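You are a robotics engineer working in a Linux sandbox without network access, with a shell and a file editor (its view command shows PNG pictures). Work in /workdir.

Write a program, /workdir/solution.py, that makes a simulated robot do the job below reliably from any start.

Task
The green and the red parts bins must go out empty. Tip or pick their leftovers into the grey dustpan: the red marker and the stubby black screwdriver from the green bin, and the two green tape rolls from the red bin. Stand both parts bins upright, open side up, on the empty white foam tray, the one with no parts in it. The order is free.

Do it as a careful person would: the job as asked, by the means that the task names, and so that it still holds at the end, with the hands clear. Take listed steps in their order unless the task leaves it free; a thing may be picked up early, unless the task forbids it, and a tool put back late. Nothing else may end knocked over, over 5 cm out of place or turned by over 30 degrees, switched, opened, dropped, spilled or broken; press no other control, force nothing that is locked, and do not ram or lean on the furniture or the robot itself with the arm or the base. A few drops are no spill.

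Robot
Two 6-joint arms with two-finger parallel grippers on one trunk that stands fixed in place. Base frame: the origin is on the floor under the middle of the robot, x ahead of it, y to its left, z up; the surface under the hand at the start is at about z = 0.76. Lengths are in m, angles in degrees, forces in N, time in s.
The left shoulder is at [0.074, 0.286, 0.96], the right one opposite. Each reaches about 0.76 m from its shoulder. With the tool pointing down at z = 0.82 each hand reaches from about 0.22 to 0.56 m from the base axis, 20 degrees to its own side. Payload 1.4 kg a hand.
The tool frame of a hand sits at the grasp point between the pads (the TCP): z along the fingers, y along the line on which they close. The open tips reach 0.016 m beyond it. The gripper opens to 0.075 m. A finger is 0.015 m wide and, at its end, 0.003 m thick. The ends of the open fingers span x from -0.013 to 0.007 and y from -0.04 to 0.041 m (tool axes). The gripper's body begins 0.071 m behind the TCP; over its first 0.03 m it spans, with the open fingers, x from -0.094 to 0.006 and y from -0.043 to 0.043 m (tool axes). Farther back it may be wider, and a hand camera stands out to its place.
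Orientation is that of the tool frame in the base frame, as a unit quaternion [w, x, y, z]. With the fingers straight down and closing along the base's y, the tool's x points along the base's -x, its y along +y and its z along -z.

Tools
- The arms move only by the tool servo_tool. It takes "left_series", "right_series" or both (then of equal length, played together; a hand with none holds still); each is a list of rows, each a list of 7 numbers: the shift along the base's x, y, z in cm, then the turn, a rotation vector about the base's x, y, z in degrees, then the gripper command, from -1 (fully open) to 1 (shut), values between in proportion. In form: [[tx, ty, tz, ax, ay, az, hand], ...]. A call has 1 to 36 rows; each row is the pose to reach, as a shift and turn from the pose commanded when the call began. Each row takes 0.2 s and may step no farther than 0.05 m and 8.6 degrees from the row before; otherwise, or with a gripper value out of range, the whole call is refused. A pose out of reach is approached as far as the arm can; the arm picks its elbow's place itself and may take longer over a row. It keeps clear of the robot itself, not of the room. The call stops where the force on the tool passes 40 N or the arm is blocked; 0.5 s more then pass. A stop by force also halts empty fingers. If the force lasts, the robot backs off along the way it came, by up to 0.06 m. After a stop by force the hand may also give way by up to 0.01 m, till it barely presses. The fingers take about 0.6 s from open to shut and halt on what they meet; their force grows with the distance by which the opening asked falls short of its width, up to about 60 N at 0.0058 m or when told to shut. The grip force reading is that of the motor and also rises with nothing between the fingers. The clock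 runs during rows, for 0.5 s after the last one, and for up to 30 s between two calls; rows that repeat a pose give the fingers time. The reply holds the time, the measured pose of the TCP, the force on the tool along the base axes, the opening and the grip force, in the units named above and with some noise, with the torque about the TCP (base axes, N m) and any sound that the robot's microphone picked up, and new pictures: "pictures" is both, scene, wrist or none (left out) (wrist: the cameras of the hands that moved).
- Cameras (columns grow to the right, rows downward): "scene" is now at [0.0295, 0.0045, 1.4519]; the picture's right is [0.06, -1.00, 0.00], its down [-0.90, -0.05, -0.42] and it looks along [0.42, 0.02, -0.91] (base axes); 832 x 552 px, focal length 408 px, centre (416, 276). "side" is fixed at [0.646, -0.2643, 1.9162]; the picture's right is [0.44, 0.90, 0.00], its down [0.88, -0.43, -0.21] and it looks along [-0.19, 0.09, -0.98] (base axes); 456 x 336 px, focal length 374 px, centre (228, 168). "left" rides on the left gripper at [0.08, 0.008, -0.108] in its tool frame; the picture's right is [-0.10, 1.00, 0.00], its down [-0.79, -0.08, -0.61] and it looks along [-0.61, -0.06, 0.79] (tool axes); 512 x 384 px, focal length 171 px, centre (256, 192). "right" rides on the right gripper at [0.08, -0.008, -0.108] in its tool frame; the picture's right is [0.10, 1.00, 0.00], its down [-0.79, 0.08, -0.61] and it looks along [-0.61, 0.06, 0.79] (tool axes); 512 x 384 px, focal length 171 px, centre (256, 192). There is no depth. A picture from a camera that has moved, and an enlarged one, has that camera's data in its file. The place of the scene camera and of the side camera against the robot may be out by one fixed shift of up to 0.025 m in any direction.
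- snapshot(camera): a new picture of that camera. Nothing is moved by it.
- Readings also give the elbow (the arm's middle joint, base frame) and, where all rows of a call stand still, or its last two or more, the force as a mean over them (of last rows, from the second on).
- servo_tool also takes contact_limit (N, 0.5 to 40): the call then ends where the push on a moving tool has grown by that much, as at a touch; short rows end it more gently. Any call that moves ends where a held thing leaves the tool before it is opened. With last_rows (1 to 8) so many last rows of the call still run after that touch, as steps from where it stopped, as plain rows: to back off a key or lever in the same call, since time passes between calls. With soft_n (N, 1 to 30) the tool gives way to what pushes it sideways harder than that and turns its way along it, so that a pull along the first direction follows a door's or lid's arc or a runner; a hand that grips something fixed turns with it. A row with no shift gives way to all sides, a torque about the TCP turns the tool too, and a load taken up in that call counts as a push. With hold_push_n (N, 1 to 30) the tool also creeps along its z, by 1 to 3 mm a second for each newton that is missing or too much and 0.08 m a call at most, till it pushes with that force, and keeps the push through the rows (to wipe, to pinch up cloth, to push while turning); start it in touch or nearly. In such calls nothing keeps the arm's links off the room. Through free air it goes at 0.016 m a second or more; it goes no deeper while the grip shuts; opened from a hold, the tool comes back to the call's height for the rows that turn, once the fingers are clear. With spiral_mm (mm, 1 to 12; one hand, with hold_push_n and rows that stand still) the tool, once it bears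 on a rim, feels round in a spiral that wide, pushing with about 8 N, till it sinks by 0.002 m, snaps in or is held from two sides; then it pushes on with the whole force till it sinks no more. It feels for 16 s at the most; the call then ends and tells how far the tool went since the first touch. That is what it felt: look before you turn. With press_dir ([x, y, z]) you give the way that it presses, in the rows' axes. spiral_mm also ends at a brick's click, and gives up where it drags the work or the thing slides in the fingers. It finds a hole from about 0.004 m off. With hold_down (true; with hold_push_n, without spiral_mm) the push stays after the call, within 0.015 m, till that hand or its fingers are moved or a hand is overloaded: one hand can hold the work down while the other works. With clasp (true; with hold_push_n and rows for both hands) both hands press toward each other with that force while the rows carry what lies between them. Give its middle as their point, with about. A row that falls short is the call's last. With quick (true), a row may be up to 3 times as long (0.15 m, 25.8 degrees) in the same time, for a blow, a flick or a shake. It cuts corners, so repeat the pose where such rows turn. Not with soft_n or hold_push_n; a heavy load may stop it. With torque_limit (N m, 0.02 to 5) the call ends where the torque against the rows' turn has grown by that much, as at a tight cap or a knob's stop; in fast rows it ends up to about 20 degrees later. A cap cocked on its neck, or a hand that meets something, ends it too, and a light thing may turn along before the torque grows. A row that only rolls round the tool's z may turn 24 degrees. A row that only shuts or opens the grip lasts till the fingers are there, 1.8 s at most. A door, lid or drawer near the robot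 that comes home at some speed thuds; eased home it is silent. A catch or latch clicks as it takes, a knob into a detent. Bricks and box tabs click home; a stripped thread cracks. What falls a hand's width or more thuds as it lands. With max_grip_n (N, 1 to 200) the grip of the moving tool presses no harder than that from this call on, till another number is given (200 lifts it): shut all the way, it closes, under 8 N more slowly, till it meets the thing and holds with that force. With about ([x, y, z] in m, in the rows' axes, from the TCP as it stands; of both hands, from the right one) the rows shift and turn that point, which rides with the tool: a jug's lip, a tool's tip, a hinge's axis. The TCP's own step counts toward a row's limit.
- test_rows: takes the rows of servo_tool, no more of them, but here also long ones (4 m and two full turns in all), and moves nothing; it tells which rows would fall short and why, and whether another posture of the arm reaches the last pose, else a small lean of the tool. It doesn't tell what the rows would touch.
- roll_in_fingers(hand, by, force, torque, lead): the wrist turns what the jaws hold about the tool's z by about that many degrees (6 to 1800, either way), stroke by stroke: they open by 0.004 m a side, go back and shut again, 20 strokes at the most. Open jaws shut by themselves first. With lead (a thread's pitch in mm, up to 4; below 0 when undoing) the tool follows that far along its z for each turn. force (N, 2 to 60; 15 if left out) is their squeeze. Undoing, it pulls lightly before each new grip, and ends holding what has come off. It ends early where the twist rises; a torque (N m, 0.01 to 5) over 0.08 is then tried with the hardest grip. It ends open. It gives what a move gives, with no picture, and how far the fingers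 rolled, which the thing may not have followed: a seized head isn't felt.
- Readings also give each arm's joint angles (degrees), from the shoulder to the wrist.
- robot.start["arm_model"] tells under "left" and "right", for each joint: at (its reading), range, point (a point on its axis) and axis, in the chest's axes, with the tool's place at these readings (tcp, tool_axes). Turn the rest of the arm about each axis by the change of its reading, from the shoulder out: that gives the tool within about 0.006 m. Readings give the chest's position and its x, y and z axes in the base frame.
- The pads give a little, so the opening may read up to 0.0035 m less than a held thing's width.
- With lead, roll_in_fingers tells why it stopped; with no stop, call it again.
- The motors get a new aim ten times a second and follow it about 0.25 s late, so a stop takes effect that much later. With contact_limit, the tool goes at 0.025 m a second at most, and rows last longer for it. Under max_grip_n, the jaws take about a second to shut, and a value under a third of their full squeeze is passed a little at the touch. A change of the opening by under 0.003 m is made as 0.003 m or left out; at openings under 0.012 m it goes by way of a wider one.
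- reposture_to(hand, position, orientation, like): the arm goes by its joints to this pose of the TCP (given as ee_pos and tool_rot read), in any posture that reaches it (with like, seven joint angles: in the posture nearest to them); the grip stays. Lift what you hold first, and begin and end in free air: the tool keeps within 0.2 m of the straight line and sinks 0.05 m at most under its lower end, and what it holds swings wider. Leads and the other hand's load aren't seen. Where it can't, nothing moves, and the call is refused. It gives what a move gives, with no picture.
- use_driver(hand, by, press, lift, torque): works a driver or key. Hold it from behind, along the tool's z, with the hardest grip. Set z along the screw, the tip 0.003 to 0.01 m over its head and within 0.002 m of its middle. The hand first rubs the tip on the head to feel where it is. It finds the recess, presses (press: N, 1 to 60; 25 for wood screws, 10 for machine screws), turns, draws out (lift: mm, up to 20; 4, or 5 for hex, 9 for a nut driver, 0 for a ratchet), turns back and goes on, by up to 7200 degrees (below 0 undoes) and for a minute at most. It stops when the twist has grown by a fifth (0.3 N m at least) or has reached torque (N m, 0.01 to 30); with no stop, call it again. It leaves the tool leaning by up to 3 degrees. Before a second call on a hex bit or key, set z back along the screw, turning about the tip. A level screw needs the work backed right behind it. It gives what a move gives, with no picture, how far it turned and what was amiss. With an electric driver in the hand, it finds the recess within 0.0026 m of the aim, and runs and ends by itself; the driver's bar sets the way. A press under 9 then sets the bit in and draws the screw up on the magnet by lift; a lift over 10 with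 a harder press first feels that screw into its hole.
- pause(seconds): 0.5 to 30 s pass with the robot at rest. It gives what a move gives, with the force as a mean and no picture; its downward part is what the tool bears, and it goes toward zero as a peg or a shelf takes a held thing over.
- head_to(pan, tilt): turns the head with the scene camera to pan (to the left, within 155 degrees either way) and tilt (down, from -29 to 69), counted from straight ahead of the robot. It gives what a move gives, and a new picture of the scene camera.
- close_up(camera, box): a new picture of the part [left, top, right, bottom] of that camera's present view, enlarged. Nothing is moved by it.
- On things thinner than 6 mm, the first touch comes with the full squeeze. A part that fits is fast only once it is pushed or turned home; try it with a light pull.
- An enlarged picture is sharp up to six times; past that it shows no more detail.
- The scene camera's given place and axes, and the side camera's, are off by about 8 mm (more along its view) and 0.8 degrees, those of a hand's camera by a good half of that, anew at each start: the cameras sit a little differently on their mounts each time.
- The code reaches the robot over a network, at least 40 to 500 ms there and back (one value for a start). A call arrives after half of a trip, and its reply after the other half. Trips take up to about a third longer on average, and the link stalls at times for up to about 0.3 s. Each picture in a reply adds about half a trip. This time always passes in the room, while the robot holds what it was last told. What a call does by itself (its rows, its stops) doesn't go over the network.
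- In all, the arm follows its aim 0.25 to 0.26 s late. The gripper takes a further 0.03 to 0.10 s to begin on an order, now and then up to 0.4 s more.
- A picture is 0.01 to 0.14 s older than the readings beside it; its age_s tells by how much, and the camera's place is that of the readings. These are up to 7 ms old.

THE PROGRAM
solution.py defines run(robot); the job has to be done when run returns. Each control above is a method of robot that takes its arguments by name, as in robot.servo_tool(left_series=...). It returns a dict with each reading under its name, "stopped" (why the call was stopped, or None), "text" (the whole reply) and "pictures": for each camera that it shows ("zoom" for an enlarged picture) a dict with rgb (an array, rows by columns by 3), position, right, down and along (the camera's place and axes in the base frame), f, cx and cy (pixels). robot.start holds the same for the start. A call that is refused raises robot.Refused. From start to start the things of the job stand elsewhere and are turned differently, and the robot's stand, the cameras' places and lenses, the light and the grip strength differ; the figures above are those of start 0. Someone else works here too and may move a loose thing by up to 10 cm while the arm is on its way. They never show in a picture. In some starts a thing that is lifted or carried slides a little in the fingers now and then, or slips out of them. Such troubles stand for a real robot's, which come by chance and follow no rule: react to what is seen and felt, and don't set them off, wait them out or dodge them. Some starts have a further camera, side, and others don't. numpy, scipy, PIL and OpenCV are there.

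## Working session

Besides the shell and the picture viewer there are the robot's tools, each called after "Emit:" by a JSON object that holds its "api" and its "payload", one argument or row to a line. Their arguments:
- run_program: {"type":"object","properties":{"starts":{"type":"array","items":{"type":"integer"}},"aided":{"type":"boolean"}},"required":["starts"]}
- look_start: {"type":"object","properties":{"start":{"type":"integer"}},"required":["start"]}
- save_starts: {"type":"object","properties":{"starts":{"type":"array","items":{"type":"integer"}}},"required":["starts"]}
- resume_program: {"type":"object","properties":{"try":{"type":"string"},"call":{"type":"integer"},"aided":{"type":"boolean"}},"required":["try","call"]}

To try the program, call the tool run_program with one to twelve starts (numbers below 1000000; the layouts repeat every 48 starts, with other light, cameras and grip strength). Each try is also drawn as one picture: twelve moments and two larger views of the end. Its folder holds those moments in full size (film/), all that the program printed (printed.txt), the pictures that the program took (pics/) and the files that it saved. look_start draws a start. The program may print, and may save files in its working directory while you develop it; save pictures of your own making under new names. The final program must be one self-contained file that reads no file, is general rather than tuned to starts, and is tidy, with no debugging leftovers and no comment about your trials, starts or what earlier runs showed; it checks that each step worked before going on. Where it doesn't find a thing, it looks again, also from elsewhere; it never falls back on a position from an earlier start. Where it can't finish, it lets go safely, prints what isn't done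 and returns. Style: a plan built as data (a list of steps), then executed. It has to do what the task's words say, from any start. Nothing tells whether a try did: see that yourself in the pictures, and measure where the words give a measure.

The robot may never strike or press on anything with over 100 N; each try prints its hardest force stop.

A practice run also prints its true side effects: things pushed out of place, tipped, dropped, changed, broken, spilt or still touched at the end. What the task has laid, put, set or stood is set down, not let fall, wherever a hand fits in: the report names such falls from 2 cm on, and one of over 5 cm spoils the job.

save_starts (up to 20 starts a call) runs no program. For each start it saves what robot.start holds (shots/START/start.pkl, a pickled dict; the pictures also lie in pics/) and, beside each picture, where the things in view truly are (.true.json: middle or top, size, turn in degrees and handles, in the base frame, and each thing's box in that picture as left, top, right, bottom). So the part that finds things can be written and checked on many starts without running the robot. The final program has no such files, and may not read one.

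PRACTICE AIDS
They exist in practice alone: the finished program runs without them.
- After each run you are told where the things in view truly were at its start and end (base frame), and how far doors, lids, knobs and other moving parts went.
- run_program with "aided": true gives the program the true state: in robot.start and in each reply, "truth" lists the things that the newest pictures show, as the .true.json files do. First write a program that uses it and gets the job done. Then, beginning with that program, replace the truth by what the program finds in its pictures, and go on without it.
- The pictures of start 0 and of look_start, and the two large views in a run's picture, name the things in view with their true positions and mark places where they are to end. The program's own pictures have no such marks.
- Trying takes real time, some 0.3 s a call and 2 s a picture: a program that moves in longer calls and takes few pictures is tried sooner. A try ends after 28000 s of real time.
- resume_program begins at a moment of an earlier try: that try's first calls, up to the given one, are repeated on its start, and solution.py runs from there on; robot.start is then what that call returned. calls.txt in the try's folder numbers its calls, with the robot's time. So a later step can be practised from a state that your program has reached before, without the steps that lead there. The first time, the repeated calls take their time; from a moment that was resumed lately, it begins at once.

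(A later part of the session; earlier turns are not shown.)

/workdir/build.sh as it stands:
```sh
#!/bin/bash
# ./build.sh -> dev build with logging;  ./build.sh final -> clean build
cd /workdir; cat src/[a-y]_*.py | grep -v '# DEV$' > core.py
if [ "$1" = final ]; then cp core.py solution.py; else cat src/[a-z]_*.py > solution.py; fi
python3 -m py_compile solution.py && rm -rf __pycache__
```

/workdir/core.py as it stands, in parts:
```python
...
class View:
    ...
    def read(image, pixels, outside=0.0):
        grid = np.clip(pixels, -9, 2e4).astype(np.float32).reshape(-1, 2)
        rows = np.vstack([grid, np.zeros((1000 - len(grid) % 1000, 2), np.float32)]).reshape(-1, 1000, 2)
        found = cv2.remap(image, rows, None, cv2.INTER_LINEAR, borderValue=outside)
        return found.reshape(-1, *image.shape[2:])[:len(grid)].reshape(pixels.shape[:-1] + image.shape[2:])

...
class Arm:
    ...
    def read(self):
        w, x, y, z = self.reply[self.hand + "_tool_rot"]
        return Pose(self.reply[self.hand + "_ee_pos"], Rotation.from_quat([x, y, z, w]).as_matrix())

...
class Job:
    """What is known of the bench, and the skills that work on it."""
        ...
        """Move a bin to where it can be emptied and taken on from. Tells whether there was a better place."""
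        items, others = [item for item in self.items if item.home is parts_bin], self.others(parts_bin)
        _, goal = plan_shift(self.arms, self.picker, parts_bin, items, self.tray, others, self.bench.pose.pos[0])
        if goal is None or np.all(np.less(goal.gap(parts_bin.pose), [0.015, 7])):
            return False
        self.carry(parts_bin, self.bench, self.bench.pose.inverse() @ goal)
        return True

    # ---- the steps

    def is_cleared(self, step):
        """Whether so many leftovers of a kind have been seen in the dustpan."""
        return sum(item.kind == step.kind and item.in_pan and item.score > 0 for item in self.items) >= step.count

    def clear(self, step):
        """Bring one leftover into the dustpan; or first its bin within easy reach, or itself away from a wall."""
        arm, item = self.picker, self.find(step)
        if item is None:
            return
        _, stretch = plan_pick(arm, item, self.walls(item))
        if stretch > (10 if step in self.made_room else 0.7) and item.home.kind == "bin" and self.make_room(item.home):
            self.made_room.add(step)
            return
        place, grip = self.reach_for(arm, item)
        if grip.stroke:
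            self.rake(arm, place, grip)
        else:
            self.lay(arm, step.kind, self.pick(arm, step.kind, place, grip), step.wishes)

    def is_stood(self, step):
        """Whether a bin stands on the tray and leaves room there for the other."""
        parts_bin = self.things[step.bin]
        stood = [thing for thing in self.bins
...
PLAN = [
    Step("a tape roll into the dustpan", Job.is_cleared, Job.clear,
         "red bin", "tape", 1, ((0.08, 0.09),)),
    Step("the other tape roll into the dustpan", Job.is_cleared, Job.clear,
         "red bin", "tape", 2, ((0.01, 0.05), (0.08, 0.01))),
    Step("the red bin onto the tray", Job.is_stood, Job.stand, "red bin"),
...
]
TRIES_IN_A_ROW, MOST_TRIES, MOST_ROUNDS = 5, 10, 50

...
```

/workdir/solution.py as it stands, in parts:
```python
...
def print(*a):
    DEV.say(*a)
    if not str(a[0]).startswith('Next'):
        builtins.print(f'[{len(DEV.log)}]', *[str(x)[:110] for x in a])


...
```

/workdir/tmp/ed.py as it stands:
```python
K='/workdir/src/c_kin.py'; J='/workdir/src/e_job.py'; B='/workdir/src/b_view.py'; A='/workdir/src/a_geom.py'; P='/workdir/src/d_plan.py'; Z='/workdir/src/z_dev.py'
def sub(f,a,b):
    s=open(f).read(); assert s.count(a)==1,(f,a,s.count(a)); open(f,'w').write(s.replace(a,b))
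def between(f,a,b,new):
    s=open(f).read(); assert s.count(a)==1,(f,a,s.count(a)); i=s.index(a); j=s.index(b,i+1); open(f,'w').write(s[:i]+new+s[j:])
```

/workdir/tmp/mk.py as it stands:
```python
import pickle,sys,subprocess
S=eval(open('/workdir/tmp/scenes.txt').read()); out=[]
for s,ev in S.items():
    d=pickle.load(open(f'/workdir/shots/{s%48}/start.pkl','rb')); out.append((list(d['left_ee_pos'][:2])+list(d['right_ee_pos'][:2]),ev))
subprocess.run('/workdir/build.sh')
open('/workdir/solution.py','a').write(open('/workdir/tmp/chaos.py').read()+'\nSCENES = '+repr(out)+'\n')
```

Emit:
{"api": "run_program", "payload": {
  "starts": [103,111,112,113,114,115,116,117,118,119,120,121]
}}

```text
start 103: the program ran to its end; ended at 393 s after 195 calls; force stops 0; side effects: none; picture: runs/024_start103/film.png
truly, at the start (base frame, m): stubby screwdriver middle [0.398, -0.113, 0.78], turned -95.0 degrees; dustpan middle [0.432, 0.312, 0.792], turned 0.0 degrees; marker pen middle [0.483, -0.12, 0.773], turned -5.0 degrees; insulating tape middle [0.41, 0.07, 0.773], turned -90.0 degrees; insulating tape middle [0.51, 0.07, 0.773], turned -90.0 degrees; green parts bin middle [0.463, -0.118, 0.822], turned -95.0 degrees; side base tray top [0.51, -0.42, 0.78], turned -90.0 degrees; red reject bin middle [0.46, 0.07, 0.822], turned -90.0 degrees; side base tray middle [0.51, -0.42, 0.774], turned -90.0 degrees
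truly, at the end (base frame, m): stubby screwdriver middle [0.504, 0.269, 0.78], turned -29.0 degrees; dustpan middle [0.433, 0.312, 0.792], turned 0.0 degrees; marker pen middle [0.483, 0.231, 0.772], turned -15.0 degrees; insulating tape middle [0.508, 0.387, 0.774], turned 1.0 degrees; insulating tape middle [0.454, 0.337, 0.773], turned -90.0 degrees; green parts bin middle [0.484, -0.337, 0.842], turned -90.0 degrees; side base tray top [0.51, -0.42, 0.779], turned -90.0 degrees; red reject bin middle [0.478, -0.503, 0.842], turned -90.0 degrees; side base tray middle [0.51, -0.42, 0.774], turned -90.0 degrees; tester's power switch middle [0.68, 0.6, 0.81], turned to -12.0 degrees (shut -12.0, open 12.0); green test button middle [0.68, 0.64, 0.812], slid to -0.0 (shut 0.0, open 0.003)
truly, parts that move: tester's power switch turns from -12 (shut) to 12 (open) degrees: -12 at the start, -12 to -12 on the way, -12 at the end; green test button slides from 0 (shut) to 3 (open) mm: -0 at the start, -0 to -0 on the way, -0 at the end; bench scale tare button slides from 0 (shut) to 2 (open) mm: -0 at the start, -0 to -0 on the way, -0 at the end; screwdriver bit turns from 0 (shut) to 360 (open) degrees: -0 at the start, -0 to -0 on the way, -0 at the end; screwdriver trigger turns from 0 (shut) to 5 (open) degrees: -0 at the start, -0 to -0 on the way, -0 at the end
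[195] All done.
[195] END pics 57 cpu 36

start 111: the program ran to its end; ended at 440 s after 235 calls; force stops 0; side effects: none; picture: runs/024_start111/film.png
truly, at the start (base frame, m): stubby screwdriver middle [0.395, -0.07, 0.78], turned -90.0 degrees; dustpan middle [0.432, 0.363, 0.792], turned 0.0 degrees; marker pen middle [0.48, -0.07, 0.773], turned 0.0 degrees; insulating tape middle [0.589, 0.117, 0.773], turned 92.0 degrees; insulating tape middle [0.489, 0.115, 0.773], turned 92.0 degrees; green parts bin middle [0.46, -0.07, 0.822], turned -90.0 degrees; side base tray top [0.51, -0.37, 0.78], turned -90.0 degrees; red reject bin middle [0.539, 0.116, 0.822], turned 92.0 degrees; side base tray middle [0.51, -0.37, 0.774], turned -90.0 degrees
truly, at the end (base frame, m): stubby screwdriver middle [0.501, 0.341, 0.78], turned 17.0 degrees; dustpan middle [0.432, 0.363, 0.792], turned 0.0 degrees; marker pen middle [0.514, 0.292, 0.776], turned 0.0 degrees; insulating tape middle [0.511, 0.434, 0.774], turned -179.0 degrees; insulating tape middle [0.447, 0.391, 0.773], turned 90.0 degrees; green parts bin middle [0.508, -0.277, 0.842], turned -90.0 degrees; side base tray top [0.51, -0.37, 0.779], turned -90.0 degrees; red reject bin middle [0.475, -0.449, 0.842], turned 88.0 degrees; side base tray middle [0.51, -0.37, 0.774], turned -90.0 degrees
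truly, parts that move: tester's power switch turns from -12 (shut) to 12 (open) degrees: -12 at the start, -12 to -12 on the way, -12 at the end; green test button slides from 0 (shut) to 3 (open) mm: -0 at the start, -0 to -0 on the way, -0 at the end; bench scale tare button slides from 0 (shut) to 2 (open) mm: -0 at the start, -0 to -0 on the way, -0 at the end; screwdriver bit turns from 0 (shut) to 360 (open) degrees: -0 at the start, -0 to -0 on the way, -0 at the end; screwdriver trigger turns from 0 (shut) to 5 (open) degrees: -0 at the start, -0 to -0 on the way, -0 at the end
[235] All done.
[235] END pics 63 cpu 38

start 112: the program ran to its end; ended at 421 s after 190 calls; force stops 0; side effects: none; picture: runs/024_start112/film.png
truly, at the start (base frame, m): stubby screwdriver middle [0.418, -0.115, 0.78], turned -91.0 degrees; dustpan middle [0.432, 0.312, 0.792], turned 0.0 degrees; marker pen middle [0.503, -0.118, 0.773], turned -1.0 degrees; insulating tape middle [0.41, 0.07, 0.773], turned -90.0 degrees; insulating tape middle [0.51, 0.07, 0.773], turned -90.0 degrees; green parts bin middle [0.483, -0.117, 0.822], turned -91.0 degrees; side base tray top [0.51, -0.42, 0.78], turned -90.0 degrees; red reject bin middle [0.46, 0.07, 0.822], turned -90.0 degrees; side base tray middle [0.51, -0.42, 0.774], turned -90.0 degrees
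truly, at the end (base frame, m): stubby screwdriver middle [0.502, 0.27, 0.78], turned -25.0 degrees; dustpan middle [0.433, 0.312, 0.792], turned 0.0 degrees; marker pen middle [0.49, 0.231, 0.772], turned -14.0 degrees; insulating tape middle [0.507, 0.388, 0.774], turned -180.0 degrees; insulating tape middle [0.455, 0.336, 0.773], turned -90.0 degrees; green parts bin middle [0.456, -0.336, 0.842], turned -90.0 degrees; side base tray top [0.51, -0.42, 0.779], turned -90.0 degrees; red reject bin middle [0.504, -0.508, 0.842], turned -90.0 degrees; side base tray middle [0.51, -0.42, 0.774], turned -90.0 degrees; tester's power switch middle [0.68, 0.6, 0.81], turned to -12.0 degrees (shut -12.0, open 12.0); green test button middle [0.68, 0.64, 0.812], slid to -0.0 (shut 0.0, open 0.003)
truly, parts that move: tester's power switch turns from -12 (shut) to 12 (open) degrees: -12 at the start, -12 to -12 on the way, -12 at the end; green test button slides from 0 (shut) to 3 (open) mm: -0 at the start, -0 to -0 on the way, -0 at the end; bench scale tare button slides from 0 (shut) to 2 (open) mm: -0 at the start, -0 to -0 on the way, -0 at the end; screwdriver trigger turns from 0 (shut) to 5 (open) degrees: -0 at the start, -0 to -0 on the way, -0 at the end; screwdriver bit turns from 0 (shut) to 360 (open) degrees: -0 at the start, -0 to -0 on the way, -0 at the end
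[190] All done.
[190] END pics 55 cpu 31

start 113: the program ran to its end; ended at 443 s after 217 calls; force stops 0; side effects: none; picture: runs/024_start113/film.png
truly, at the start (base frame, m): stubby screwdriver middle [0.395, -0.12, 0.78], turned -90.0 degrees; dustpan middle [0.432, 0.312, 0.792], turned 0.0 degrees; marker pen middle [0.48, -0.12, 0.773], turned 0.0 degrees; insulating tape middle [0.477, 0.063, 0.773], turned 78.0 degrees; insulating tape middle [0.379, 0.083, 0.773], turned 78.0 degrees; green parts bin middle [0.46, -0.12, 0.822], turned -90.0 degrees; side base tray top [0.51, -0.42, 0.78], turned -90.0 degrees; red reject bin middle [0.428, 0.073, 0.822], turned 78.0 degrees; side base tray middle [0.51, -0.42, 0.774], turned -90.0 degrees
truly, at the end (base frame, m): stubby screwdriver middle [0.492, 0.281, 0.78], turned -18.0 degrees; dustpan middle [0.433, 0.312, 0.792], turned 0.0 degrees; marker pen middle [0.49, 0.235, 0.772], turned -14.0 degrees; insulating tape middle [0.509, 0.385, 0.774], turned -179.0 degrees; insulating tape middle [0.447, 0.351, 0.773], turned 86.0 degrees; green parts bin middle [0.487, -0.338, 0.842], turned -90.0 degrees; side base tray top [0.51, -0.42, 0.779], turned -90.0 degrees; red reject bin middle [0.476, -0.501, 0.842], turned 91.0 degrees; side base tray middle [0.51, -0.42, 0.774], turned -90.0 degrees; tester's power switch middle [0.68, 0.6, 0.81], turned to -12.0 degrees (shut -12.0, open 12.0); green test button middle [0.68, 0.64, 0.812], slid to -0.0 (shut 0.0, open 0.003)
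truly, parts that move: tester's power switch turns from -12 (shut) to 12 (open) degrees: -12 at the start, -12 to -12 on the way, -12 at the end; green test button slides from 0 (shut) to 3 (open) mm: -0 at the start, -0 to -0 on the way, -0 at the end; bench scale tare button slides from 0 (shut) to 2 (open) mm: -0 at the start, -0 to -0 on the way, -0 at the end; screwdriver trigger turns from 0 (shut) to 5 (open) degrees: -0 at the start, -0 to -0 on the way, -0 at the end; screwdriver bit turns from 0 (shut) to 360 (open) degrees: -0 at the start, -0 to -0 on the way, -0 at the end
[40] Trouble: the fingers missed the tape
[217] All done.
[217] END pics 61 cpu 36

start 114: the program ran to its end; ended at 529 s after 233 calls; force stops 0; side effects: none; picture: runs/024_start114/film.png
truly, at the start (base frame, m): stubby screwdriver middle [0.445, -0.07, 0.78], turned -90.0 degrees; dustpan middle [0.483, 0.362, 0.792], turned 0.0 degrees; marker pen middle [0.53, -0.07, 0.773], turned 0.0 degrees; insulating tape middle [0.524, 0.125, 0.773], turned -101.0 degrees; insulating tape middle [0.622, 0.105, 0.773], turned -101.0 degrees; green parts bin middle [0.51, -0.07, 0.822], turned -90.0 degrees; side base tray top [0.56, -0.37, 0.78], turned -90.0 degrees; red reject bin middle [0.573, 0.115, 0.822], turned -101.0 degrees; side base tray middle [0.56, -0.37, 0.774], turned -90.0 degrees
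truly, at the end (base frame, m): stubby screwdriver middle [0.512, 0.321, 0.78], turned -6.0 degrees; dustpan middle [0.482, 0.362, 0.792], turned 0.0 degrees; marker pen middle [0.538, 0.277, 0.772], turned 1.0 degrees; insulating tape middle [0.549, 0.432, 0.773], turned 2.0 degrees; insulating tape middle [0.553, 0.357, 0.773], turned 0.0 degrees; green parts bin middle [0.553, -0.286, 0.842], turned -90.0 degrees; side base tray top [0.56, -0.37, 0.779], turned -90.0 degrees; red reject bin middle [0.53, -0.458, 0.842], turned -90.0 degrees; side base tray middle [0.56, -0.37, 0.774], turned -90.0 degrees
truly, parts that move: tester's power switch turns from -12 (shut) to 12 (open) degrees: -12 at the start, -12 to -12 on the way, -12 at the end; green test button slides from 0 (shut) to 3 (open) mm: -0 at the start, -0 to -0 on the way, -0 at the end; bench scale tare button slides from 0 (shut) to 2 (open) mm: -0 at the start, -0 to -0 on the way, -0 at the end; screwdriver bit turns from 0 (shut) to 360 (open) degrees: -0 at the start, -0 to -0 on the way, -0 at the end; screwdriver trigger turns from 0 (shut) to 5 (open) degrees: -0 at the start, -0 to -0 on the way, -0 at the end
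[233] All done.
[233] END pics 62 cpu 43

start 115: the program ran to its end; ended at 386 s after 176 calls; force stops 0; side effects: none; picture: runs/024_start115/film.png
truly, at the start (base frame, m): stubby screwdriver middle [0.345, -0.07, 0.78], turned -90.0 degrees; dustpan middle [0.383, 0.362, 0.792], turned 0.0 degrees; marker pen middle [0.43, -0.07, 0.773], turned 0.0 degrees; insulating tape middle [0.34, 0.123, 0.773], turned -80.0 degrees; insulating tape middle [0.438, 0.141, 0.773], turned -80.0 degrees; green parts bin middle [0.41, -0.07, 0.822], turned -90.0 degrees; side base tray top [0.46, -0.37, 0.78], turned -90.0 degrees; red reject bin middle [0.389, 0.132, 0.822], turned -80.0 degrees; side base tray middle [0.46, -0.37, 0.774], turned -90.0 degrees
truly, at the end (base frame, m): stubby screwdriver middle [0.448, 0.333, 0.78], turned -12.0 degrees; dustpan middle [0.383, 0.362, 0.792], turned 0.0 degrees; marker pen middle [0.44, 0.29, 0.773], turned 0.0 degrees; insulating tape middle [0.401, 0.397, 0.773], turned 0.0 degrees; insulating tape middle [0.458, 0.439, 0.774], turned 0.0 degrees; green parts bin middle [0.438, -0.286, 0.842], turned -89.0 degrees; side base tray top [0.46, -0.37, 0.779], turned -90.0 degrees; red reject bin middle [0.429, -0.46, 0.842], turned -90.0 degrees; side base tray middle [0.46, -0.37, 0.774], turned -90.0 degrees; tester's power switch middle [0.63, 0.65, 0.81], turned to -12.0 degrees (shut -12.0, open 12.0); power supply plug middle [0.68, 0.502, 0.805], turned -90.0 degrees; green test button middle [0.63, 0.69, 0.812], slid to -0.0 (shut 0.0, open 0.003); finished base middle [0.643, -0.643, 0.833], turned 179.0 degrees; finished base middle [0.644, -0.665, 0.833], turned 179.0 degrees
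truly, parts that move: tester's power switch turns from -12 (shut) to 12 (open) degrees: -12 at the start, -12 to -12 on the way, -12 at the end; green test button slides from 0 (shut) to 3 (open) mm: -0 at the start, -0 to -0 on the way, -0 at the end; bench scale tare button slides from 0 (shut) to 2 (open) mm: -0 at the start, -0 to -0 on the way, -0 at the end; screwdriver bit turns from 0 (shut) to 360 (open) degrees: -0 at the start, -0 to -0 on the way, -0 at the end; screwdriver trigger turns from 0 (shut) to 5 (open) degrees: -0 at the start, -0 to -0 on the way, -0 at the end
[32] Trouble: the tape is not where it was
[176] All done.
[176] END pics 55 cpu 27

start 116: the program ran to its end; ended at 570 s after 250 calls; force stops 0; side effects: none; picture: runs/024_start116/film.png
truly, at the start (base frame, m): stubby screwdriver middle [0.378, -0.112, 0.78], turned -88.0 degrees; dustpan middle [0.432, 0.312, 0.792], turned 0.0 degrees; marker pen middle [0.463, -0.109, 0.773], turned 2.0 degrees; insulating tape middle [0.53, 0.074, 0.773], turned 93.0 degrees; insulating tape middle [0.43, 0.07, 0.773], turned 93.0 degrees; green parts bin middle [0.443, -0.11, 0.822], turned -88.0 degrees; side base tray top [0.51, -0.42, 0.78], turned -90.0 degrees; red reject bin middle [0.48, 0.072, 0.822], turned 93.0 degrees; side base tray middle [0.51, -0.42, 0.774], turned -90.0 degrees
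truly, at the end (base frame, m): stubby screwdriver middle [0.472, 0.288, 0.78], turned -7.0 degrees; dustpan middle [0.433, 0.312, 0.792], turned 0.0 degrees; marker pen middle [0.493, 0.235, 0.772], turned -9.0 degrees; insulating tape middle [0.513, 0.383, 0.774], turned 21.0 degrees; insulating tape middle [0.447, 0.364, 0.773], turned 89.0 degrees; green parts bin middle [0.479, -0.337, 0.842], turned -87.0 degrees; side base tray top [0.51, -0.42, 0.779], turned -90.0 degrees; red reject bin middle [0.471, -0.499, 0.842], turned 91.0 degrees; side base tray middle [0.51, -0.42, 0.774], turned -90.0 degrees; tester's power switch middle [0.68, 0.6, 0.81], turned to -12.0 degrees (shut -12.0, open 12.0); green test button middle [0.68, 0.64, 0.812], slid to -0.0 (shut 0.0, open 0.003)
truly, parts that move: tester's power switch turns from -12 (shut) to 12 (open) degrees: -12 at the start, -12 to -12 on the way, -12 at the end; green test button slides from 0 (shut) to 3 (open) mm: -0 at the start, -0 to -0 on the way, -0 at the end; screwdriver bit turns from 0 (shut) to 360 (open) degrees: -0 at the start, -0 to -0 on the way, -0 at the end; screwdriver trigger turns from 0 (shut) to 5 (open) degrees: -0 at the start, -0 to -0 on the way, -0 at the end
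[16] Trouble: the tape is not where it was
[250] All done.
[250] END pics 66 cpu 43

start 117: the program ran to its end; ended at 489 s after 228 calls; force stops 0; side effects: none; picture: runs/024_start117/film.png
truly, at the start (base frame, m): stubby screwdriver middle [0.345, -0.07, 0.78], turned -90.0 degrees; dustpan middle [0.383, 0.362, 0.792], turned 0.0 degrees; marker pen middle [0.43, -0.07, 0.773], turned 0.0 degrees; insulating tape middle [0.429, 0.101, 0.773], turned 84.0 degrees; insulating tape middle [0.329, 0.112, 0.773], turned 84.0 degrees; green parts bin middle [0.41, -0.07, 0.822], turned -90.0 degrees; side base tray top [0.46, -0.37, 0.78], turned -90.0 degrees; red reject bin middle [0.379, 0.107, 0.822], turned 84.0 degrees; side base tray middle [0.46, -0.37, 0.774], turned -90.0 degrees
truly, at the end (base frame, m): stubby screwdriver middle [0.453, 0.334, 0.78], turned -16.0 degrees; dustpan middle [0.383, 0.362, 0.792], turned 0.0 degrees; marker pen middle [0.434, 0.295, 0.772], turned 0.0 degrees; insulating tape middle [0.461, 0.437, 0.774], turned -179.0 degrees; insulating tape middle [0.396, 0.399, 0.773], turned 90.0 degrees; green parts bin middle [0.435, -0.283, 0.842], turned -90.0 degrees; side base tray top [0.46, -0.37, 0.779], turned -90.0 degrees; red reject bin middle [0.428, -0.457, 0.842], turned 89.0 degrees; side base tray middle [0.46, -0.37, 0.774], turned -90.0 degrees; tester's power switch middle [0.63, 0.65, 0.81], turned to -12.0 degrees (shut -12.0, open 12.0); power supply plug middle [0.68, 0.502, 0.805], turned -90.0 degrees; green test button middle [0.63, 0.69, 0.812], slid to -0.0 (shut 0.0, open 0.003); finished base middle [0.643, -0.643, 0.833], turned 179.0 degrees; finished base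 middle [0.644, -0.665, 0.833], turned 179.0 degrees; finished base middle [0.643, -0.687, 0.833], turned 179.0 degrees
truly, parts that move: tester's power switch turns from -12 (shut) to 12 (open) degrees: -12 at the start, -12 to -12 on the way, -12 at the end; green test button slides from 0 (shut) to 3 (open) mm: -0 at the start, -0 to -0 on the way, -0 at the end; bench scale tare button slides from 0 (shut) to 2 (open) mm: -0 at the start, -0 to -0 on the way, -0 at the end; screwdriver bit turns from 0 (shut) to 360 (open) degrees: -0 at the start, -0 to -0 on the way, -0 at the end; screwdriver trigger turns from 0 (shut) to 5 (open) degrees: -0 at the start, -0 to -0 on the way, -0 at the end
[92] Trouble: the fingers missed the marker
[228] All done.
[228] END pics 63 cpu 45

start 118: the program ran to its end; ended at 444 s after 219 calls; force stops 0; side effects: none; picture: runs/024_start118/film.png
truly, at the start (base frame, m): stubby screwdriver middle [0.349, -0.153, 0.78], turned -92.0 degrees; dustpan middle [0.432, 0.262, 0.792], turned 0.0 degrees; marker pen middle [0.434, -0.157, 0.773], turned -2.0 degrees; insulating tape middle [0.454, 0.037, 0.773], turned -99.0 degrees; insulating tape middle [0.552, 0.021, 0.773], turned -99.0 degrees; green parts bin middle [0.414, -0.156, 0.822], turned -92.0 degrees; side base tray top [0.51, -0.47, 0.78], turned -90.0 degrees; red reject bin middle [0.503, 0.029, 0.822], turned -99.0 degrees; side base tray middle [0.51, -0.47, 0.774], turned -90.0 degrees
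truly, at the end (base frame, m): stubby screwdriver middle [0.504, 0.232, 0.78], turned -1.0 degrees; dustpan middle [0.432, 0.262, 0.792], turned 0.0 degrees; marker pen middle [0.485, 0.185, 0.772], turned -15.0 degrees; insulating tape middle [0.454, 0.294, 0.773], turned -86.0 degrees; insulating tape middle [0.507, 0.342, 0.774], turned 2.0 degrees; green parts bin middle [0.485, -0.386, 0.842], turned -90.0 degrees; side base tray top [0.51, -0.47, 0.779], turned -90.0 degrees; red reject bin middle [0.475, -0.557, 0.842], turned -90.0 degrees; side base tray middle [0.51, -0.47, 0.774], turned -90.0 degrees; tester's power switch middle [0.68, 0.55, 0.81], turned to -12.0 degrees (shut -12.0, open 12.0); green test button middle [0.68, 0.59, 0.812], slid to -0.0 (shut 0.0, open 0.003)
truly, parts that move: tester's power switch turns from -12 (shut) to 12 (open) degrees: -12 at the start, -12 to -12 on the way, -12 at the end; green test button slides from 0 (shut) to 3 (open) mm: -0 at the start, -0 to -0 on the way, -0 at the end; bench scale tare button slides from 0 (shut) to 2 (open) mm: -0 at the start, -0 to -0 on the way, -0 at the end; screwdriver bit turns from 0 (shut) to 360 (open) degrees: -0 at the start, -0 to -0 on the way, -0 at the end; screwdriver trigger turns from 0 (shut) to 5 (open) degrees: -0 at the start, -0 to -0 on the way, -0 at the end
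[14] Trouble: the fingers missed the tape
[42] Trouble: the things are not where they were
[219] All done.
[219] END pics 57 cpu 36

start 119: the program ran to its end; ended at 458 s after 224 calls; force stops 0; side effects: none; picture: runs/024_start119/film.png
truly, at the start (base frame, m): stubby screwdriver middle [0.445, -0.17, 0.78], turned -90.0 degrees; dustpan middle [0.482, 0.262, 0.792], turned 0.0 degrees; marker pen middle [0.53, -0.17, 0.773], turned 0.0 degrees; insulating tape middle [0.497, 0.004, 0.773], turned -82.0 degrees; insulating tape middle [0.595, 0.018, 0.773], turned -82.0 degrees; green parts bin middle [0.51, -0.17, 0.822], turned -90.0 degrees; side base tray top [0.56, -0.47, 0.78], turned -90.0 degrees; red reject bin middle [0.546, 0.011, 0.822], turned -82.0 degrees
truly, at the end (base frame, m): stubby screwdriver middle [0.555, 0.218, 0.78], turned -31.0 degrees; dustpan middle [0.482, 0.262, 0.792], turned 0.0 degrees; marker pen middle [0.533, 0.182, 0.773], turned -15.0 degrees; insulating tape middle [0.558, 0.337, 0.774], turned -13.0 degrees; insulating tape middle [0.503, 0.287, 0.773], turned -90.0 degrees; green parts bin middle [0.56, -0.386, 0.842], turned -90.0 degrees; side base tray top [0.56, -0.47, 0.779], turned -90.0 degrees; red reject bin middle [0.528, -0.557, 0.842], turned -90.0 degrees; side base tray middle [0.56, -0.47, 0.774], turned -90.0 degrees
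truly, parts that move: tester's power switch turns from -12 (shut) to 12 (open) degrees: -12 at the start, -12 to -12 on the way, -12 at the end; green test button slides from 0 (shut) to 3 (open) mm: -0 at the start, -0 to -0 on the way, -0 at the end; bench scale tare button slides from 0 (shut) to 2 (open) mm: -0 at the start, -0 to -0 on the way, -0 at the end; screwdriver bit turns from 0 (shut) to 360 (open) degrees: -0 at the start, -0 to -0 on the way, -0 at the end; screwdriver trigger turns from 0 (shut) to 5 (open) degrees: -0 at the start, -0 to -0 on the way, -0 at the end
[224] All done.
[224] END pics 58 cpu 38

start 120: the program ran to its end; ended at 485 s after 202 calls; force stops 0; side effects: none; picture: runs/024_start120/film.png
truly, at the start (base frame, m): stubby screwdriver middle [0.556, -0.072, 0.78], turned 87.0 degrees; dustpan middle [0.433, 0.362, 0.792], turned 0.0 degrees; marker pen middle [0.471, -0.067, 0.773], turned 177.0 degrees; insulating tape middle [0.504, 0.131, 0.773], turned 91.0 degrees; insulating tape middle [0.404, 0.129, 0.773], turned 91.0 degrees; green parts bin middle [0.491, -0.068, 0.822], turned 87.0 degrees; side base tray top [0.51, -0.37, 0.78], turned -90.0 degrees; red reject bin middle [0.454, 0.13, 0.822], turned 91.0 degrees; side base tray middle [0.51, -0.37, 0.774], turned -90.0 degrees
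truly, at the end (base frame, m): stubby screwdriver middle [0.469, 0.328, 0.78], turned 1.0 degrees; dustpan middle [0.433, 0.362, 0.792], turned 0.0 degrees; marker pen middle [0.484, 0.28, 0.773], turned 180.0 degrees; insulating tape middle [0.508, 0.435, 0.774], turned -179.0 degrees; insulating tape middle [0.441, 0.398, 0.773], turned 98.0 degrees; green parts bin middle [0.504, -0.274, 0.842], turned 90.0 degrees; side base tray top [0.51, -0.37, 0.779], turned -90.0 degrees; red reject bin middle [0.481, -0.456, 0.842], turned 89.0 degrees; side base tray middle [0.51, -0.37, 0.774], turned -90.0 degrees
truly, parts that move: tester's power switch turns from -12 (shut) to 12 (open) degrees: -12 at the start, -12 to -12 on the way, -12 at the end; green test button slides from 0 (shut) to 3 (open) mm: -0 at the start, -0 to -0 on the way, -0 at the end; bench scale tare button slides from 0 (shut) to 2 (open) mm: -0 at the start, -0 to -0 on the way, -0 at the end; screwdriver bit turns from 0 (shut) to 360 (open) degrees: -0 at the start, -0 to -0 on the way, -0 at the end; screwdriver trigger turns from 0 (shut) to 5 (open) degrees: -0 at the start, -0 to -0 on the way, -0 at the end
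[202] All done.
[202] END pics 54 cpu 34

start 121: the program ran to its end; ended at 389 s after 177 calls; force stops 0; side effects: none; picture: runs/024_start121/film.png
truly, at the start (base frame, m): stubby screwdriver middle [0.345, -0.07, 0.78], turned -90.0 degrees; dustpan middle [0.383, 0.362, 0.792], turned 0.0 degrees; marker pen middle [0.43, -0.07, 0.773], turned 0.0 degrees; insulating tape middle [0.38, 0.141, 0.773], turned -100.0 degrees; insulating tape middle [0.478, 0.123, 0.773], turned -100.0 degrees; green parts bin middle [0.41, -0.07, 0.822], turned -90.0 degrees; side base tray top [0.46, -0.37, 0.78], turned -90.0 degrees; red reject bin middle [0.429, 0.132, 0.822], turned -100.0 degrees; side base tray middle [0.46, -0.37, 0.774], turned -90.0 degrees
truly, at the end (base frame, m): stubby screwdriver middle [0.455, 0.322, 0.78], turned -30.0 degrees; dustpan middle [0.383, 0.362, 0.792], turned 0.0 degrees; marker pen middle [0.434, 0.282, 0.773], turned -15.0 degrees; insulating tape middle [0.401, 0.387, 0.773], turned -94.0 degrees; insulating tape middle [0.458, 0.44, 0.774], turned 0.0 degrees; green parts bin middle [0.429, -0.282, 0.842], turned -89.0 degrees; side base tray top [0.46, -0.37, 0.779], turned -90.0 degrees; red reject bin middle [0.458, -0.459, 0.842], turned -91.0 degrees; side base tray middle [0.46, -0.37, 0.774], turned -90.0 degrees; tester's power switch middle [0.63, 0.65, 0.81], turned to -12.0 degrees (shut -12.0, open 12.0); power supply plug middle [0.68, 0.502, 0.805], turned -90.0 degrees; green test button middle [0.63, 0.69, 0.812], slid to -0.0 (shut 0.0, open 0.003); finished base middle [0.643, -0.643, 0.833], turned 179.0 degrees; finished base middle [0.644, -0.665, 0.833], turned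 179.0 degrees; finished base middle [0.643, -0.687, 0.833], turned 179.0 degrees
truly, parts that move: tester's power switch turns from -12 (shut) to 12 (open) degrees: -12 at the start, -12 to -12 on the way, -12 at the end; green test button slides from 0 (shut) to 3 (open) mm: -0 at the start, -0 to -0 on the way, -0 at the end; bench scale tare button slides from 0 (shut) to 2 (open) mm: -0 at the start, -0 to -0 on the way, -0 at the end; screwdriver bit turns from 0 (shut) to 360 (open) degrees: -0 at the start, -0 to -0 on the way, -0 at the end; screwdriver trigger turns from 0 (shut) to 5 (open) degrees: -0 at the start, -0 to -0 on the way, -0 at the end
[14] Trouble: the fingers missed the tape
[177] All done.
[177] END pics 50 cpu 26
```

```bash
cd /workdir; awk '/the marker into/{f=1} f' runs/024_start111/dev.txt | cut -c1-220 | grep -v 'settle\|watch\|hold' | sed -n '1,200p' | grep -A12 'drop'; for r in 113 117 118 121; do echo == $r; grep -B9 -A3 'fingers missed' runs/024_start$r/dev.txt | grep -v settle | cut -c1-200; done
```

```text
   drop marker 2.5 [ 0.06  -0.07   0.003] 0.0
  [140] look gre 0.98/60 dus 0.91/89 d [-8.3 -5.2 -0.8] [-2.3  1.1  1.1]
  [142] look gre 1.00/58 dus 0.88/104 d [ 1.2 -0.4  0.3] [-0.2  0.1 -0.1]
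   lower None [ 0.0009 -0.0004 -0.0025] [1.7, -0.5, 2.6]
  [148] survey tra 0.98/55 red 0.71/77 gre 0.97/83 dus 0.95/95 | tra 0.521,-0.359,0 red 0.489,-0.437,-4 gre 0.468,-0.059,-179 dus 0.437,0.367,0 edge 0.330
  [149]   dus/ta 0.081,0.071,0 s0.93 | dus/ta 0.017,0.028,0 s0.90 | dus/ma 0.083,-0.067,1 s0.77 | gre/sc 0.065,0.003,84 s0.83 |
Next: the screwdriver into the dustpan
   carry green bin 0.1 right [0.    0.073 0.095] 0.03 [ 0.11 -0.02  0.  ] -172 tilt 18
  [151] look tra 0.97/57 red 0.97/38 gre 0.98/93 dus 0.98/69 d [-5.6 15.5 16.3] [ 0.7 -0.  -1. ]
  [153] look tra 0.99/54 red 1.00/36 gre 0.91/125 dus 0.95/55 d [-0.9  2.3 -0.7] [ 0.1 -0.4  0.2]
   lower None [-0.0001  0.0001  0.002 ] [1.0, -0.3, 1.0]
   recheck green bin 0.97 0.004 1
   width 0.0029
--
   drop screwdriver 3.8 [ 0.08  -0.02   0.003] 15.000000000000002
  [193] look tra 0.00/7 gre 0.90/53 dus 0.87/186 d [-10.2 -11.5  -1.7] [-1.6  1.1 -0.7]
  [195] look gre 0.00/30 dus 0.91/182 d [0.8 0.7 0.1] [-0.2  1.  -0. ]
   lower None [-0.0007  0.001  -0.0003] [2.1, 0.7, 1.0]
  [203] survey tra 0.99/74 red 0.73/76 gre 0.97/87 dus 0.95/95 | tra 0.521,-0.360,0 red 0.489,-0.437,-4 gre 0.437,-0.021,-171 dus 0.437,0.367,0 edge 0.330
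  [204]   dus/ta 0.081,0.071,0 s0.92 | dus/ta 0.017,0.028,0 s0.90 | dus/ma 0.083,-0.067,0 s0.78 | dus/sc 0.069,-0.024,16 s0.69 |
Next: the green bin onto the tray
   carry green bin 0.7 right [ 0.    -0.073  0.095] 0.03 [0.    0.094 0.02 ] 180 tilt 25
  [207] look tra 0.00/23 gre 1.00/95 dus 0.95/126 d [-8.7  2.3 -1.2] [ 0.9  0.6 -0.1]
  [209] look tra 0.00/20 gre 0.99/92 dus 0.98/124 d [-1.5  1.5 -0.2] [ 0.1 -0.2  0.3]
   lower None [-0.0006  0.0004  0.0056] [-0.6, -0.6, 2.4]
   lower None [ 0.0017  0.0004 -0.0009] [-6.6, -5.9, -1.2]
   recheck green bin 0.0 0.004 1
== 113
  [31]   red/ta -0.051,0.000,0 s0.94 |
   pick tape 0.9 0.075 0
   lower None [ 0.0001 -0.0003  0.0012] [-0.1, -0.1, 1.9]
  [36] look red 0.90/237 gre 0.00/25 dus 0.00/26 d [-0.4  0.3  1.6] [-0.2  0.1 -0.3]
   close [] 0.0
   lower None [ 0.0005 -0.0002  0.0027] [1.1, 1.1, 2.4]
   width 0.0
Trouble: the fingers missed the tape
  [43] survey tra 0.99/93 red 0.95/83 gre 0.98/77 dus 0.99/83 | tra 0.521,-0.427,0 red 0.440,0.068,-11 gre 0.470,-0.127,-180 dus 0.439,0.303,0 edge 0.330
  [44]   dus/ta 0.079,0.073,0 s0.94 | red/ta 0.035,-0.012,0 s0.98 | gre/ma -0.021,0.000,180 s0.98 | gre/sc 0.061,0.007,98 s0.74 |
Next: the other tape roll into the dustpan
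== 117
  [82]   gre/ma -0.020,-0.001,180 s0.91 | gre/sc 0.063,0.004,88 s0.52 |
   pick marker 0.3 0.046 0
   lower None [-0.0007  0.0007  0.0018] [-0.8, 0.6, 2.2]
  [88] look gre 0.89/65 d [-0.  -0.8  1.7] [ 0.1 -0.9 -0.1]
   close [] 0.0
   lower None [-0.0004  0.0003  0.003 ] [-0.5, 0.0, 3.0]
   width 0.0
Trouble: the fingers missed the marker
  [97] survey tra 0.97/78 red 0.69/107 gre 0.99/110 dus 0.99/125 | tra 0.463,-0.382,0 red 0.433,-0.469,-3 gre 0.412,-0.080,-180 dus 0.381,0.348,0 edge 0.272
  [98]   dus/ta 0.080,0.074,0 s0.93 | dus/ta 0.015,0.037,0 s0.89 | gre/ma -0.037,0.048,179 s0.97 | gre/sc 0.067,0.005,86 s0.86 |
Next: the marker into the dustpan
== 118
  [8]   red/ta 0.050,-0.001,0 s0.97 | red/ta -0.047,-0.000,0 s0.87 |
   pick tape 0.9 0.075 0
   lower None [ 0.0001 -0.0006 -0.0009] [-1.1, 0.4, 1.9]
  [10] look red 0.89/236 gre 0.00/23 dus 0.99/57 d [ 0.7  1.6 -0. ] [ 0.5 -0.5  1.3]
   close [-0.0008] 0.82
   lower None [0.001  0.0015 0.0023] [0.4, -0.3, 2.0]
   width 0.0
Trouble: the fingers missed the tape
  [17] survey tra 1.00/113 red 0.83/107 gre 0.90/93 dus 0.97/107 | tra 0.501,-0.463,0 red 0.493,0.033,170 gre 0.405,-0.151,179 dus 0.419,0.266,0 edge 0.310
  [18]   red/ta -0.053,-0.001,0 s0.96 | red/ta 0.008,-0.002,0 s0.94 | gre/ma -0.019,-0.001,178 s0.98 | gre/sc 0.068,0.004,84 s0.80 |
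Next: a tape roll into the dustpan
== 121
  [6]   red/ta 0.051,-0.000,0 s0.98 | red/ta -0.048,0.000,0 s0.90 |
   pick tape 0.9 0.075 0
   lower None [ 0.0007 -0.0003  0.0034] [-2.1, 0.4, 2.4]
  [10] look red 0.83/245 gre 1.00/48 dus 1.00/48 d [-1.   1.2 -0. ] [ 0.1 -0.3  0.1]
   close [0.0006] 0.94
   lower None [-0.0008 -0.0006  0.0003] [0.8, 0.3, 2.8]
   width 0.0
Trouble: the fingers missed the tape
  [17] survey tra 0.98/94 red 0.97/75 gre 0.95/94 dus 0.97/80 | tra 0.458,-0.377,-0 red 0.431,0.122,170 gre 0.410,-0.077,180 dus 0.383,0.354,-0 edge 0.270
  [18]   red/ta -0.053,-0.000,0 s0.95 | red/ta 0.008,0.000,0 s0.95 | Xred/ta -0.023,0.038,0 s0.47 | gre/ma -0.020,0.001,180 s0.98 | gre/sc 0.067,0.006,85 s0.86 |
Next: a tape roll into the dustpan
```

View /workdir/runs/024_start117/film.png

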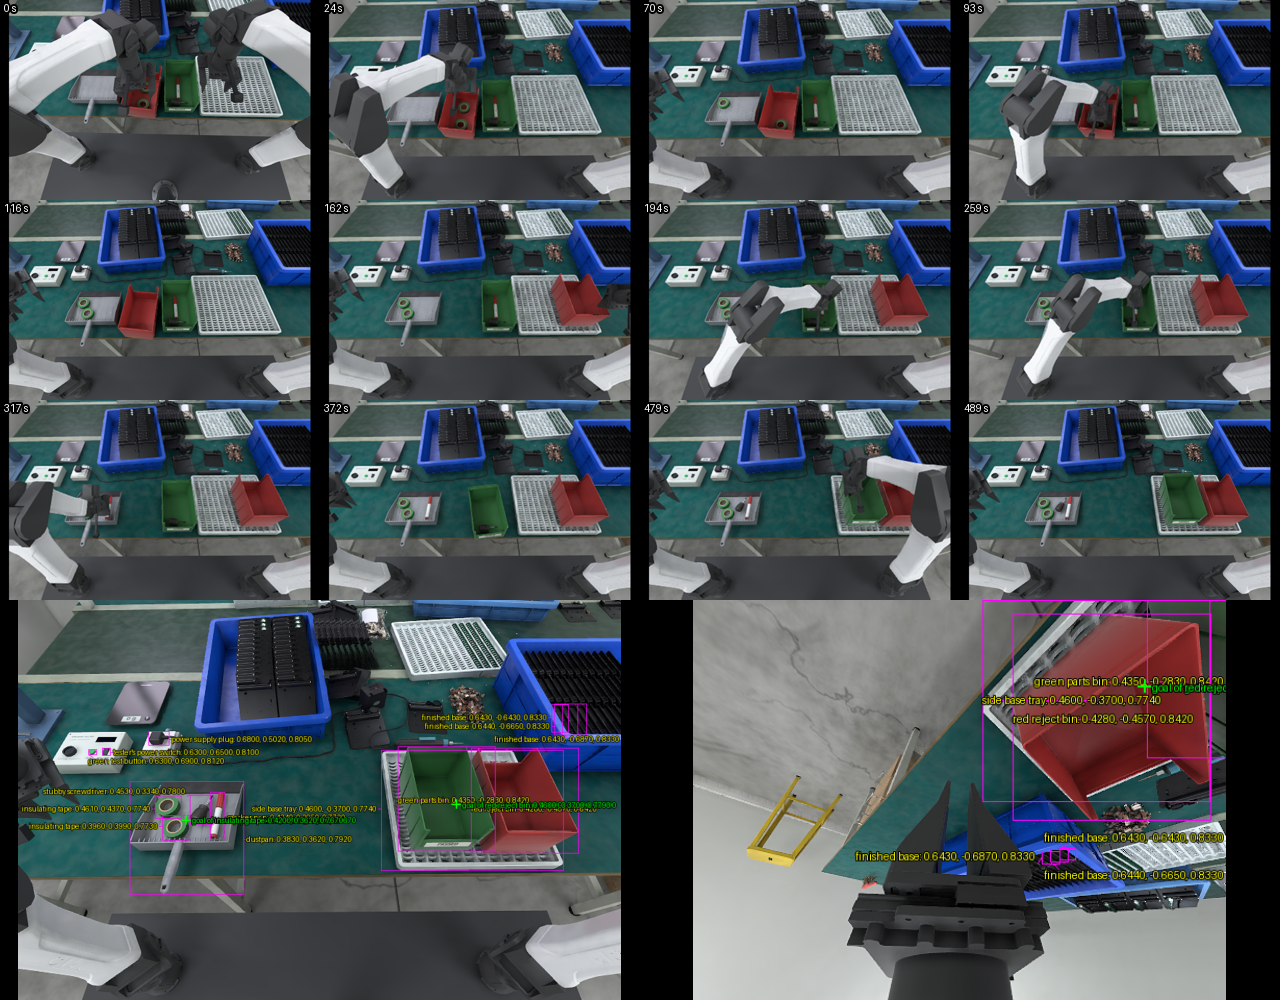

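```bash
cd /workdir; ls runs/024_start117/pics | head -5; cat tmp/gs.py
```

```text
000_left.json
000_left.png
000_right.json
000_right.png
000_scene.json
from ev import *
import core, time, collections
class J(Job):
    def __init__(s,T): s.things=T; s.tray=T['tray']; s.bins=[T['red bin'],T['green bin']]; s.bench=Thing('bench','bench','bench')
res=collections.Counter(); t0=time.time(); n=0; done=set(); E=[]
for run in sorted(glob.glob('/workdir/runs/0*_start*'))[::-1]:
    s=int(run.split('start')[-1])
    if s in done or not glob.glob(run+'/log.pkl'): continue
    try: D=load(run.split('/')[-1]); v=[v for v in D['views'] if v['tag']=='survey'][0]; assert v['call']<6
    except Exception as e: continue
    done.add(s)
    tr=json.load(open(f'/workdir/shots/{s%48}/pics/000_scene.true.json')); TT=truth_things(tr if isinstance(tr,list) else tr['things'])
    V,T,x=view_of(D,v); V.pose=View(x['pictures']['scene'],v['gains']).pose; j=J(T)
    for t in T.values(): t.pose=None
    miss=j.track(V,T.values()); n+=1; pre=T['tray'].pose.yaw
    j.correct_camera(V)
    out=[]
    for name,t in T.items():
        if KEY[name] not in TT: continue
        true=TT[KEY[name]].pose; judge(V,t,j.others(t))
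        e=(t.pose.pos-true.pos)[:2]; ey=abs(wrap(t.pose.yaw-true.yaw,180 if name=='tray' else 360)); E.append(np.linalg.norm(e))
        ok=np.linalg.norm(e)<.027 and ey<4; res[ok]+=1
        if not ok or t.match<.72: print(s,name,e,round(ey),round(t.match,2))
    if abs(wrap(pre,180))>20: print(s,'tray first at',round(pre))
print(res,(time.time()-t0)/n,len(done),np.percentile(E,[50,90,100]))
```

```bash
cd /workdir; ls runs | sed 's/_.*//' | uniq -c | tr '\n' ';'; echo; grep -H "right arm stopped\|slid in\|not in the hand" runs/*/dev.txt | sed 's/runs\///; s/\/dev.txt//' | cut -c1-150; echo; grep -H "left the tool" runs/*/dev.txt | grep Trouble | grep -v chaos| sed 's/runs\///; s/\/dev.txt//' | cut -c1-90
```

```text
      1 003;      1 004;      1 005;      8 006;      1 007;      1 008;      4 009;      6 010;      6 011;     10 012;     10 013;      1 014;      1 015;      1 016;      8 017;      8 018;      4 019;     12 020;     12 021;     10 022;     12 023;     12 024;
012_start18:Trouble: the green bin is not in the hand as it was
012_start18:Trouble: the green bin is not in the hand as it was
012_start18:Trouble: the green bin is not in the hand as it was
012_start18:Trouble: the green bin is not in the hand as it was
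012_start18:Trouble: the green bin is not in the hand as it was
012_start18:Trouble: the green bin is not in the hand as it was
012_start18:Trouble: the green bin is not in the hand as it was
013_start27:Trouble: the right arm stopped: stopped in row 21 (right hand): the held thing left the tool; the commanded pose is now the measured one
018_start3:Trouble: the right arm stopped: stopped in row 16 (right hand): the held thing left the tool; the commanded pose is now the measured one
019_start0:Trouble: the right arm stopped: stopped in row 10 (right hand): the held thing left the tool; the commanded pose is now the measured one
020_start55:Trouble: the red bin has slid in the fingers
023_start107:Trouble: the red bin has slid in the fingers

011_start3:Trouble: the left arm stopped: stopped in row 4 (left hand): the held thing lef
011_start4:Trouble: the left arm stopped: stopped in row 22 (left hand): the held thing le
011_start7:Trouble: the left arm stopped: stopped in row 5 (left hand): the held thing lef
011_start7:Trouble: the left arm stopped: stopped in row 1 (left hand): the held thing lef
012_start18:Trouble: the left arm stopped: stopped in row 6 (left hand): the held thing le
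012_start18:Trouble: the left arm stopped: stopped in row 7 (left hand): the held thing le
013_start27:Trouble: the right arm stopped: stopped in row 21 (right hand): the held thing
017_start28:Trouble: the left arm stopped: stopped in row 8 (left hand): the held thing le
018_start3:Trouble: the right arm stopped: stopped in row 16 (right hand): the held thing 
019_start0:Trouble: the right arm stopped: stopped in row 10 (right hand): the held thing 
019_start8:Trouble: the left arm stopped: stopped in row 6 (left hand): the held thing lef
019_start8:Trouble: the left arm stopped: stopped in row 7 (left hand): the held thing lef
021_start60:Trouble: the left arm stopped: stopped in row 8 (left hand): the held thing le
021_start60:Trouble: the left arm stopped: stopped in row 6 (left hand): the held thing le
023_start107:Trouble: the left arm stopped: stopped in row 12 (left hand): the held thing 
023_start108:Trouble: the left arm stopped: stopped in row 5 (left hand): the held thing l
023_start99:Trouble: the left arm stopped: stopped in row 7 (left hand): the held thing le
```

```bash
cd /workdir/tmp; cat > e2.py <<'EOF'
from ed import *
s=open(J).read()
i=s.index('TRIES_IN_A_ROW, MOST_TRIES, MOST_ROUNDS')
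s=s[:i]+'''TRIES_IN_A_ROW, MOST_TRIES = 5, 10


def run(robot):
    """Look at the bench, do the first step of the plan that isn't done, and so on till all are seen to be done.

    A step that keeps failing waits till the others have had their turn, as they may clear its way.
    """
    job, tried, left = Job(robot), [], PLAN
    while job.take_stock():
        left = [step for step in PLAN if not step.is_done(job, step)]
        step = min(left, key=lambda step: tried.count(step) // TRIES_IN_A_ROW, default=None)
        if step is None or tried.count(step) == MOST_TRIES:
            break
        tried.append(step)
        print("Next:", step.purpose)
        job.attempt(lambda: step.act(job, step))
    print("Not done: " + "; ".join(step.purpose for step in left) if left else "All done.")
'''
open(J,'w').write(s)
sub(J,'''    # ---- the steps

''','''    # ---- the steps

    def attempt(self, *actions):
        """Do some actions one after the other. Tells whether they all went as planned."""
        try:
            for action in actions:
                action()
        except (Trouble, self.robot.Refused) as trouble:
            print("Trouble:", trouble)
            return False
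        return True

    def take_stock(self):
        """Take the hands away and look over the bench, several times if need be. Tells whether that worked."""
        return any(self.attempt(self.withdraw, self.survey) for _ in range(5))

''')
EOF
python3 e2.py; cd ..; ./build.sh; awk 'length>120' core.py; python3 -m pyflakes core.py 2>&1 | head; python3 tmp/mk.py; tail -5 solution.py | cut -c1-300
```

```text
python3.13: No module named pyflakes
    at = np.r_[robot.start['left_ee_pos'][:2], robot.start['right_ee_pos'][:2]]
    chaos(min(SCENES, key=lambda s: np.linalg.norm(at - s[0]))[1])
    _run2(robot)

SCENES = [([0.2671, 0.0593, 0.2908, -0.2647], [('push', 'marker', 1, 0.066), ('push', 'tape', 1, 0.05)]), ([0.2623, 0.078, 0.3008, -0.1533], [('push', 'screwdriver', 1, 0.05), ('push', 'marker', -1, 0.066)]), ([0.3041, 0.1403, 0.2991, -0.1429], [('drop', 'tape', 0.5), ('drop', 'marker', 0.5)]), ([0.
```

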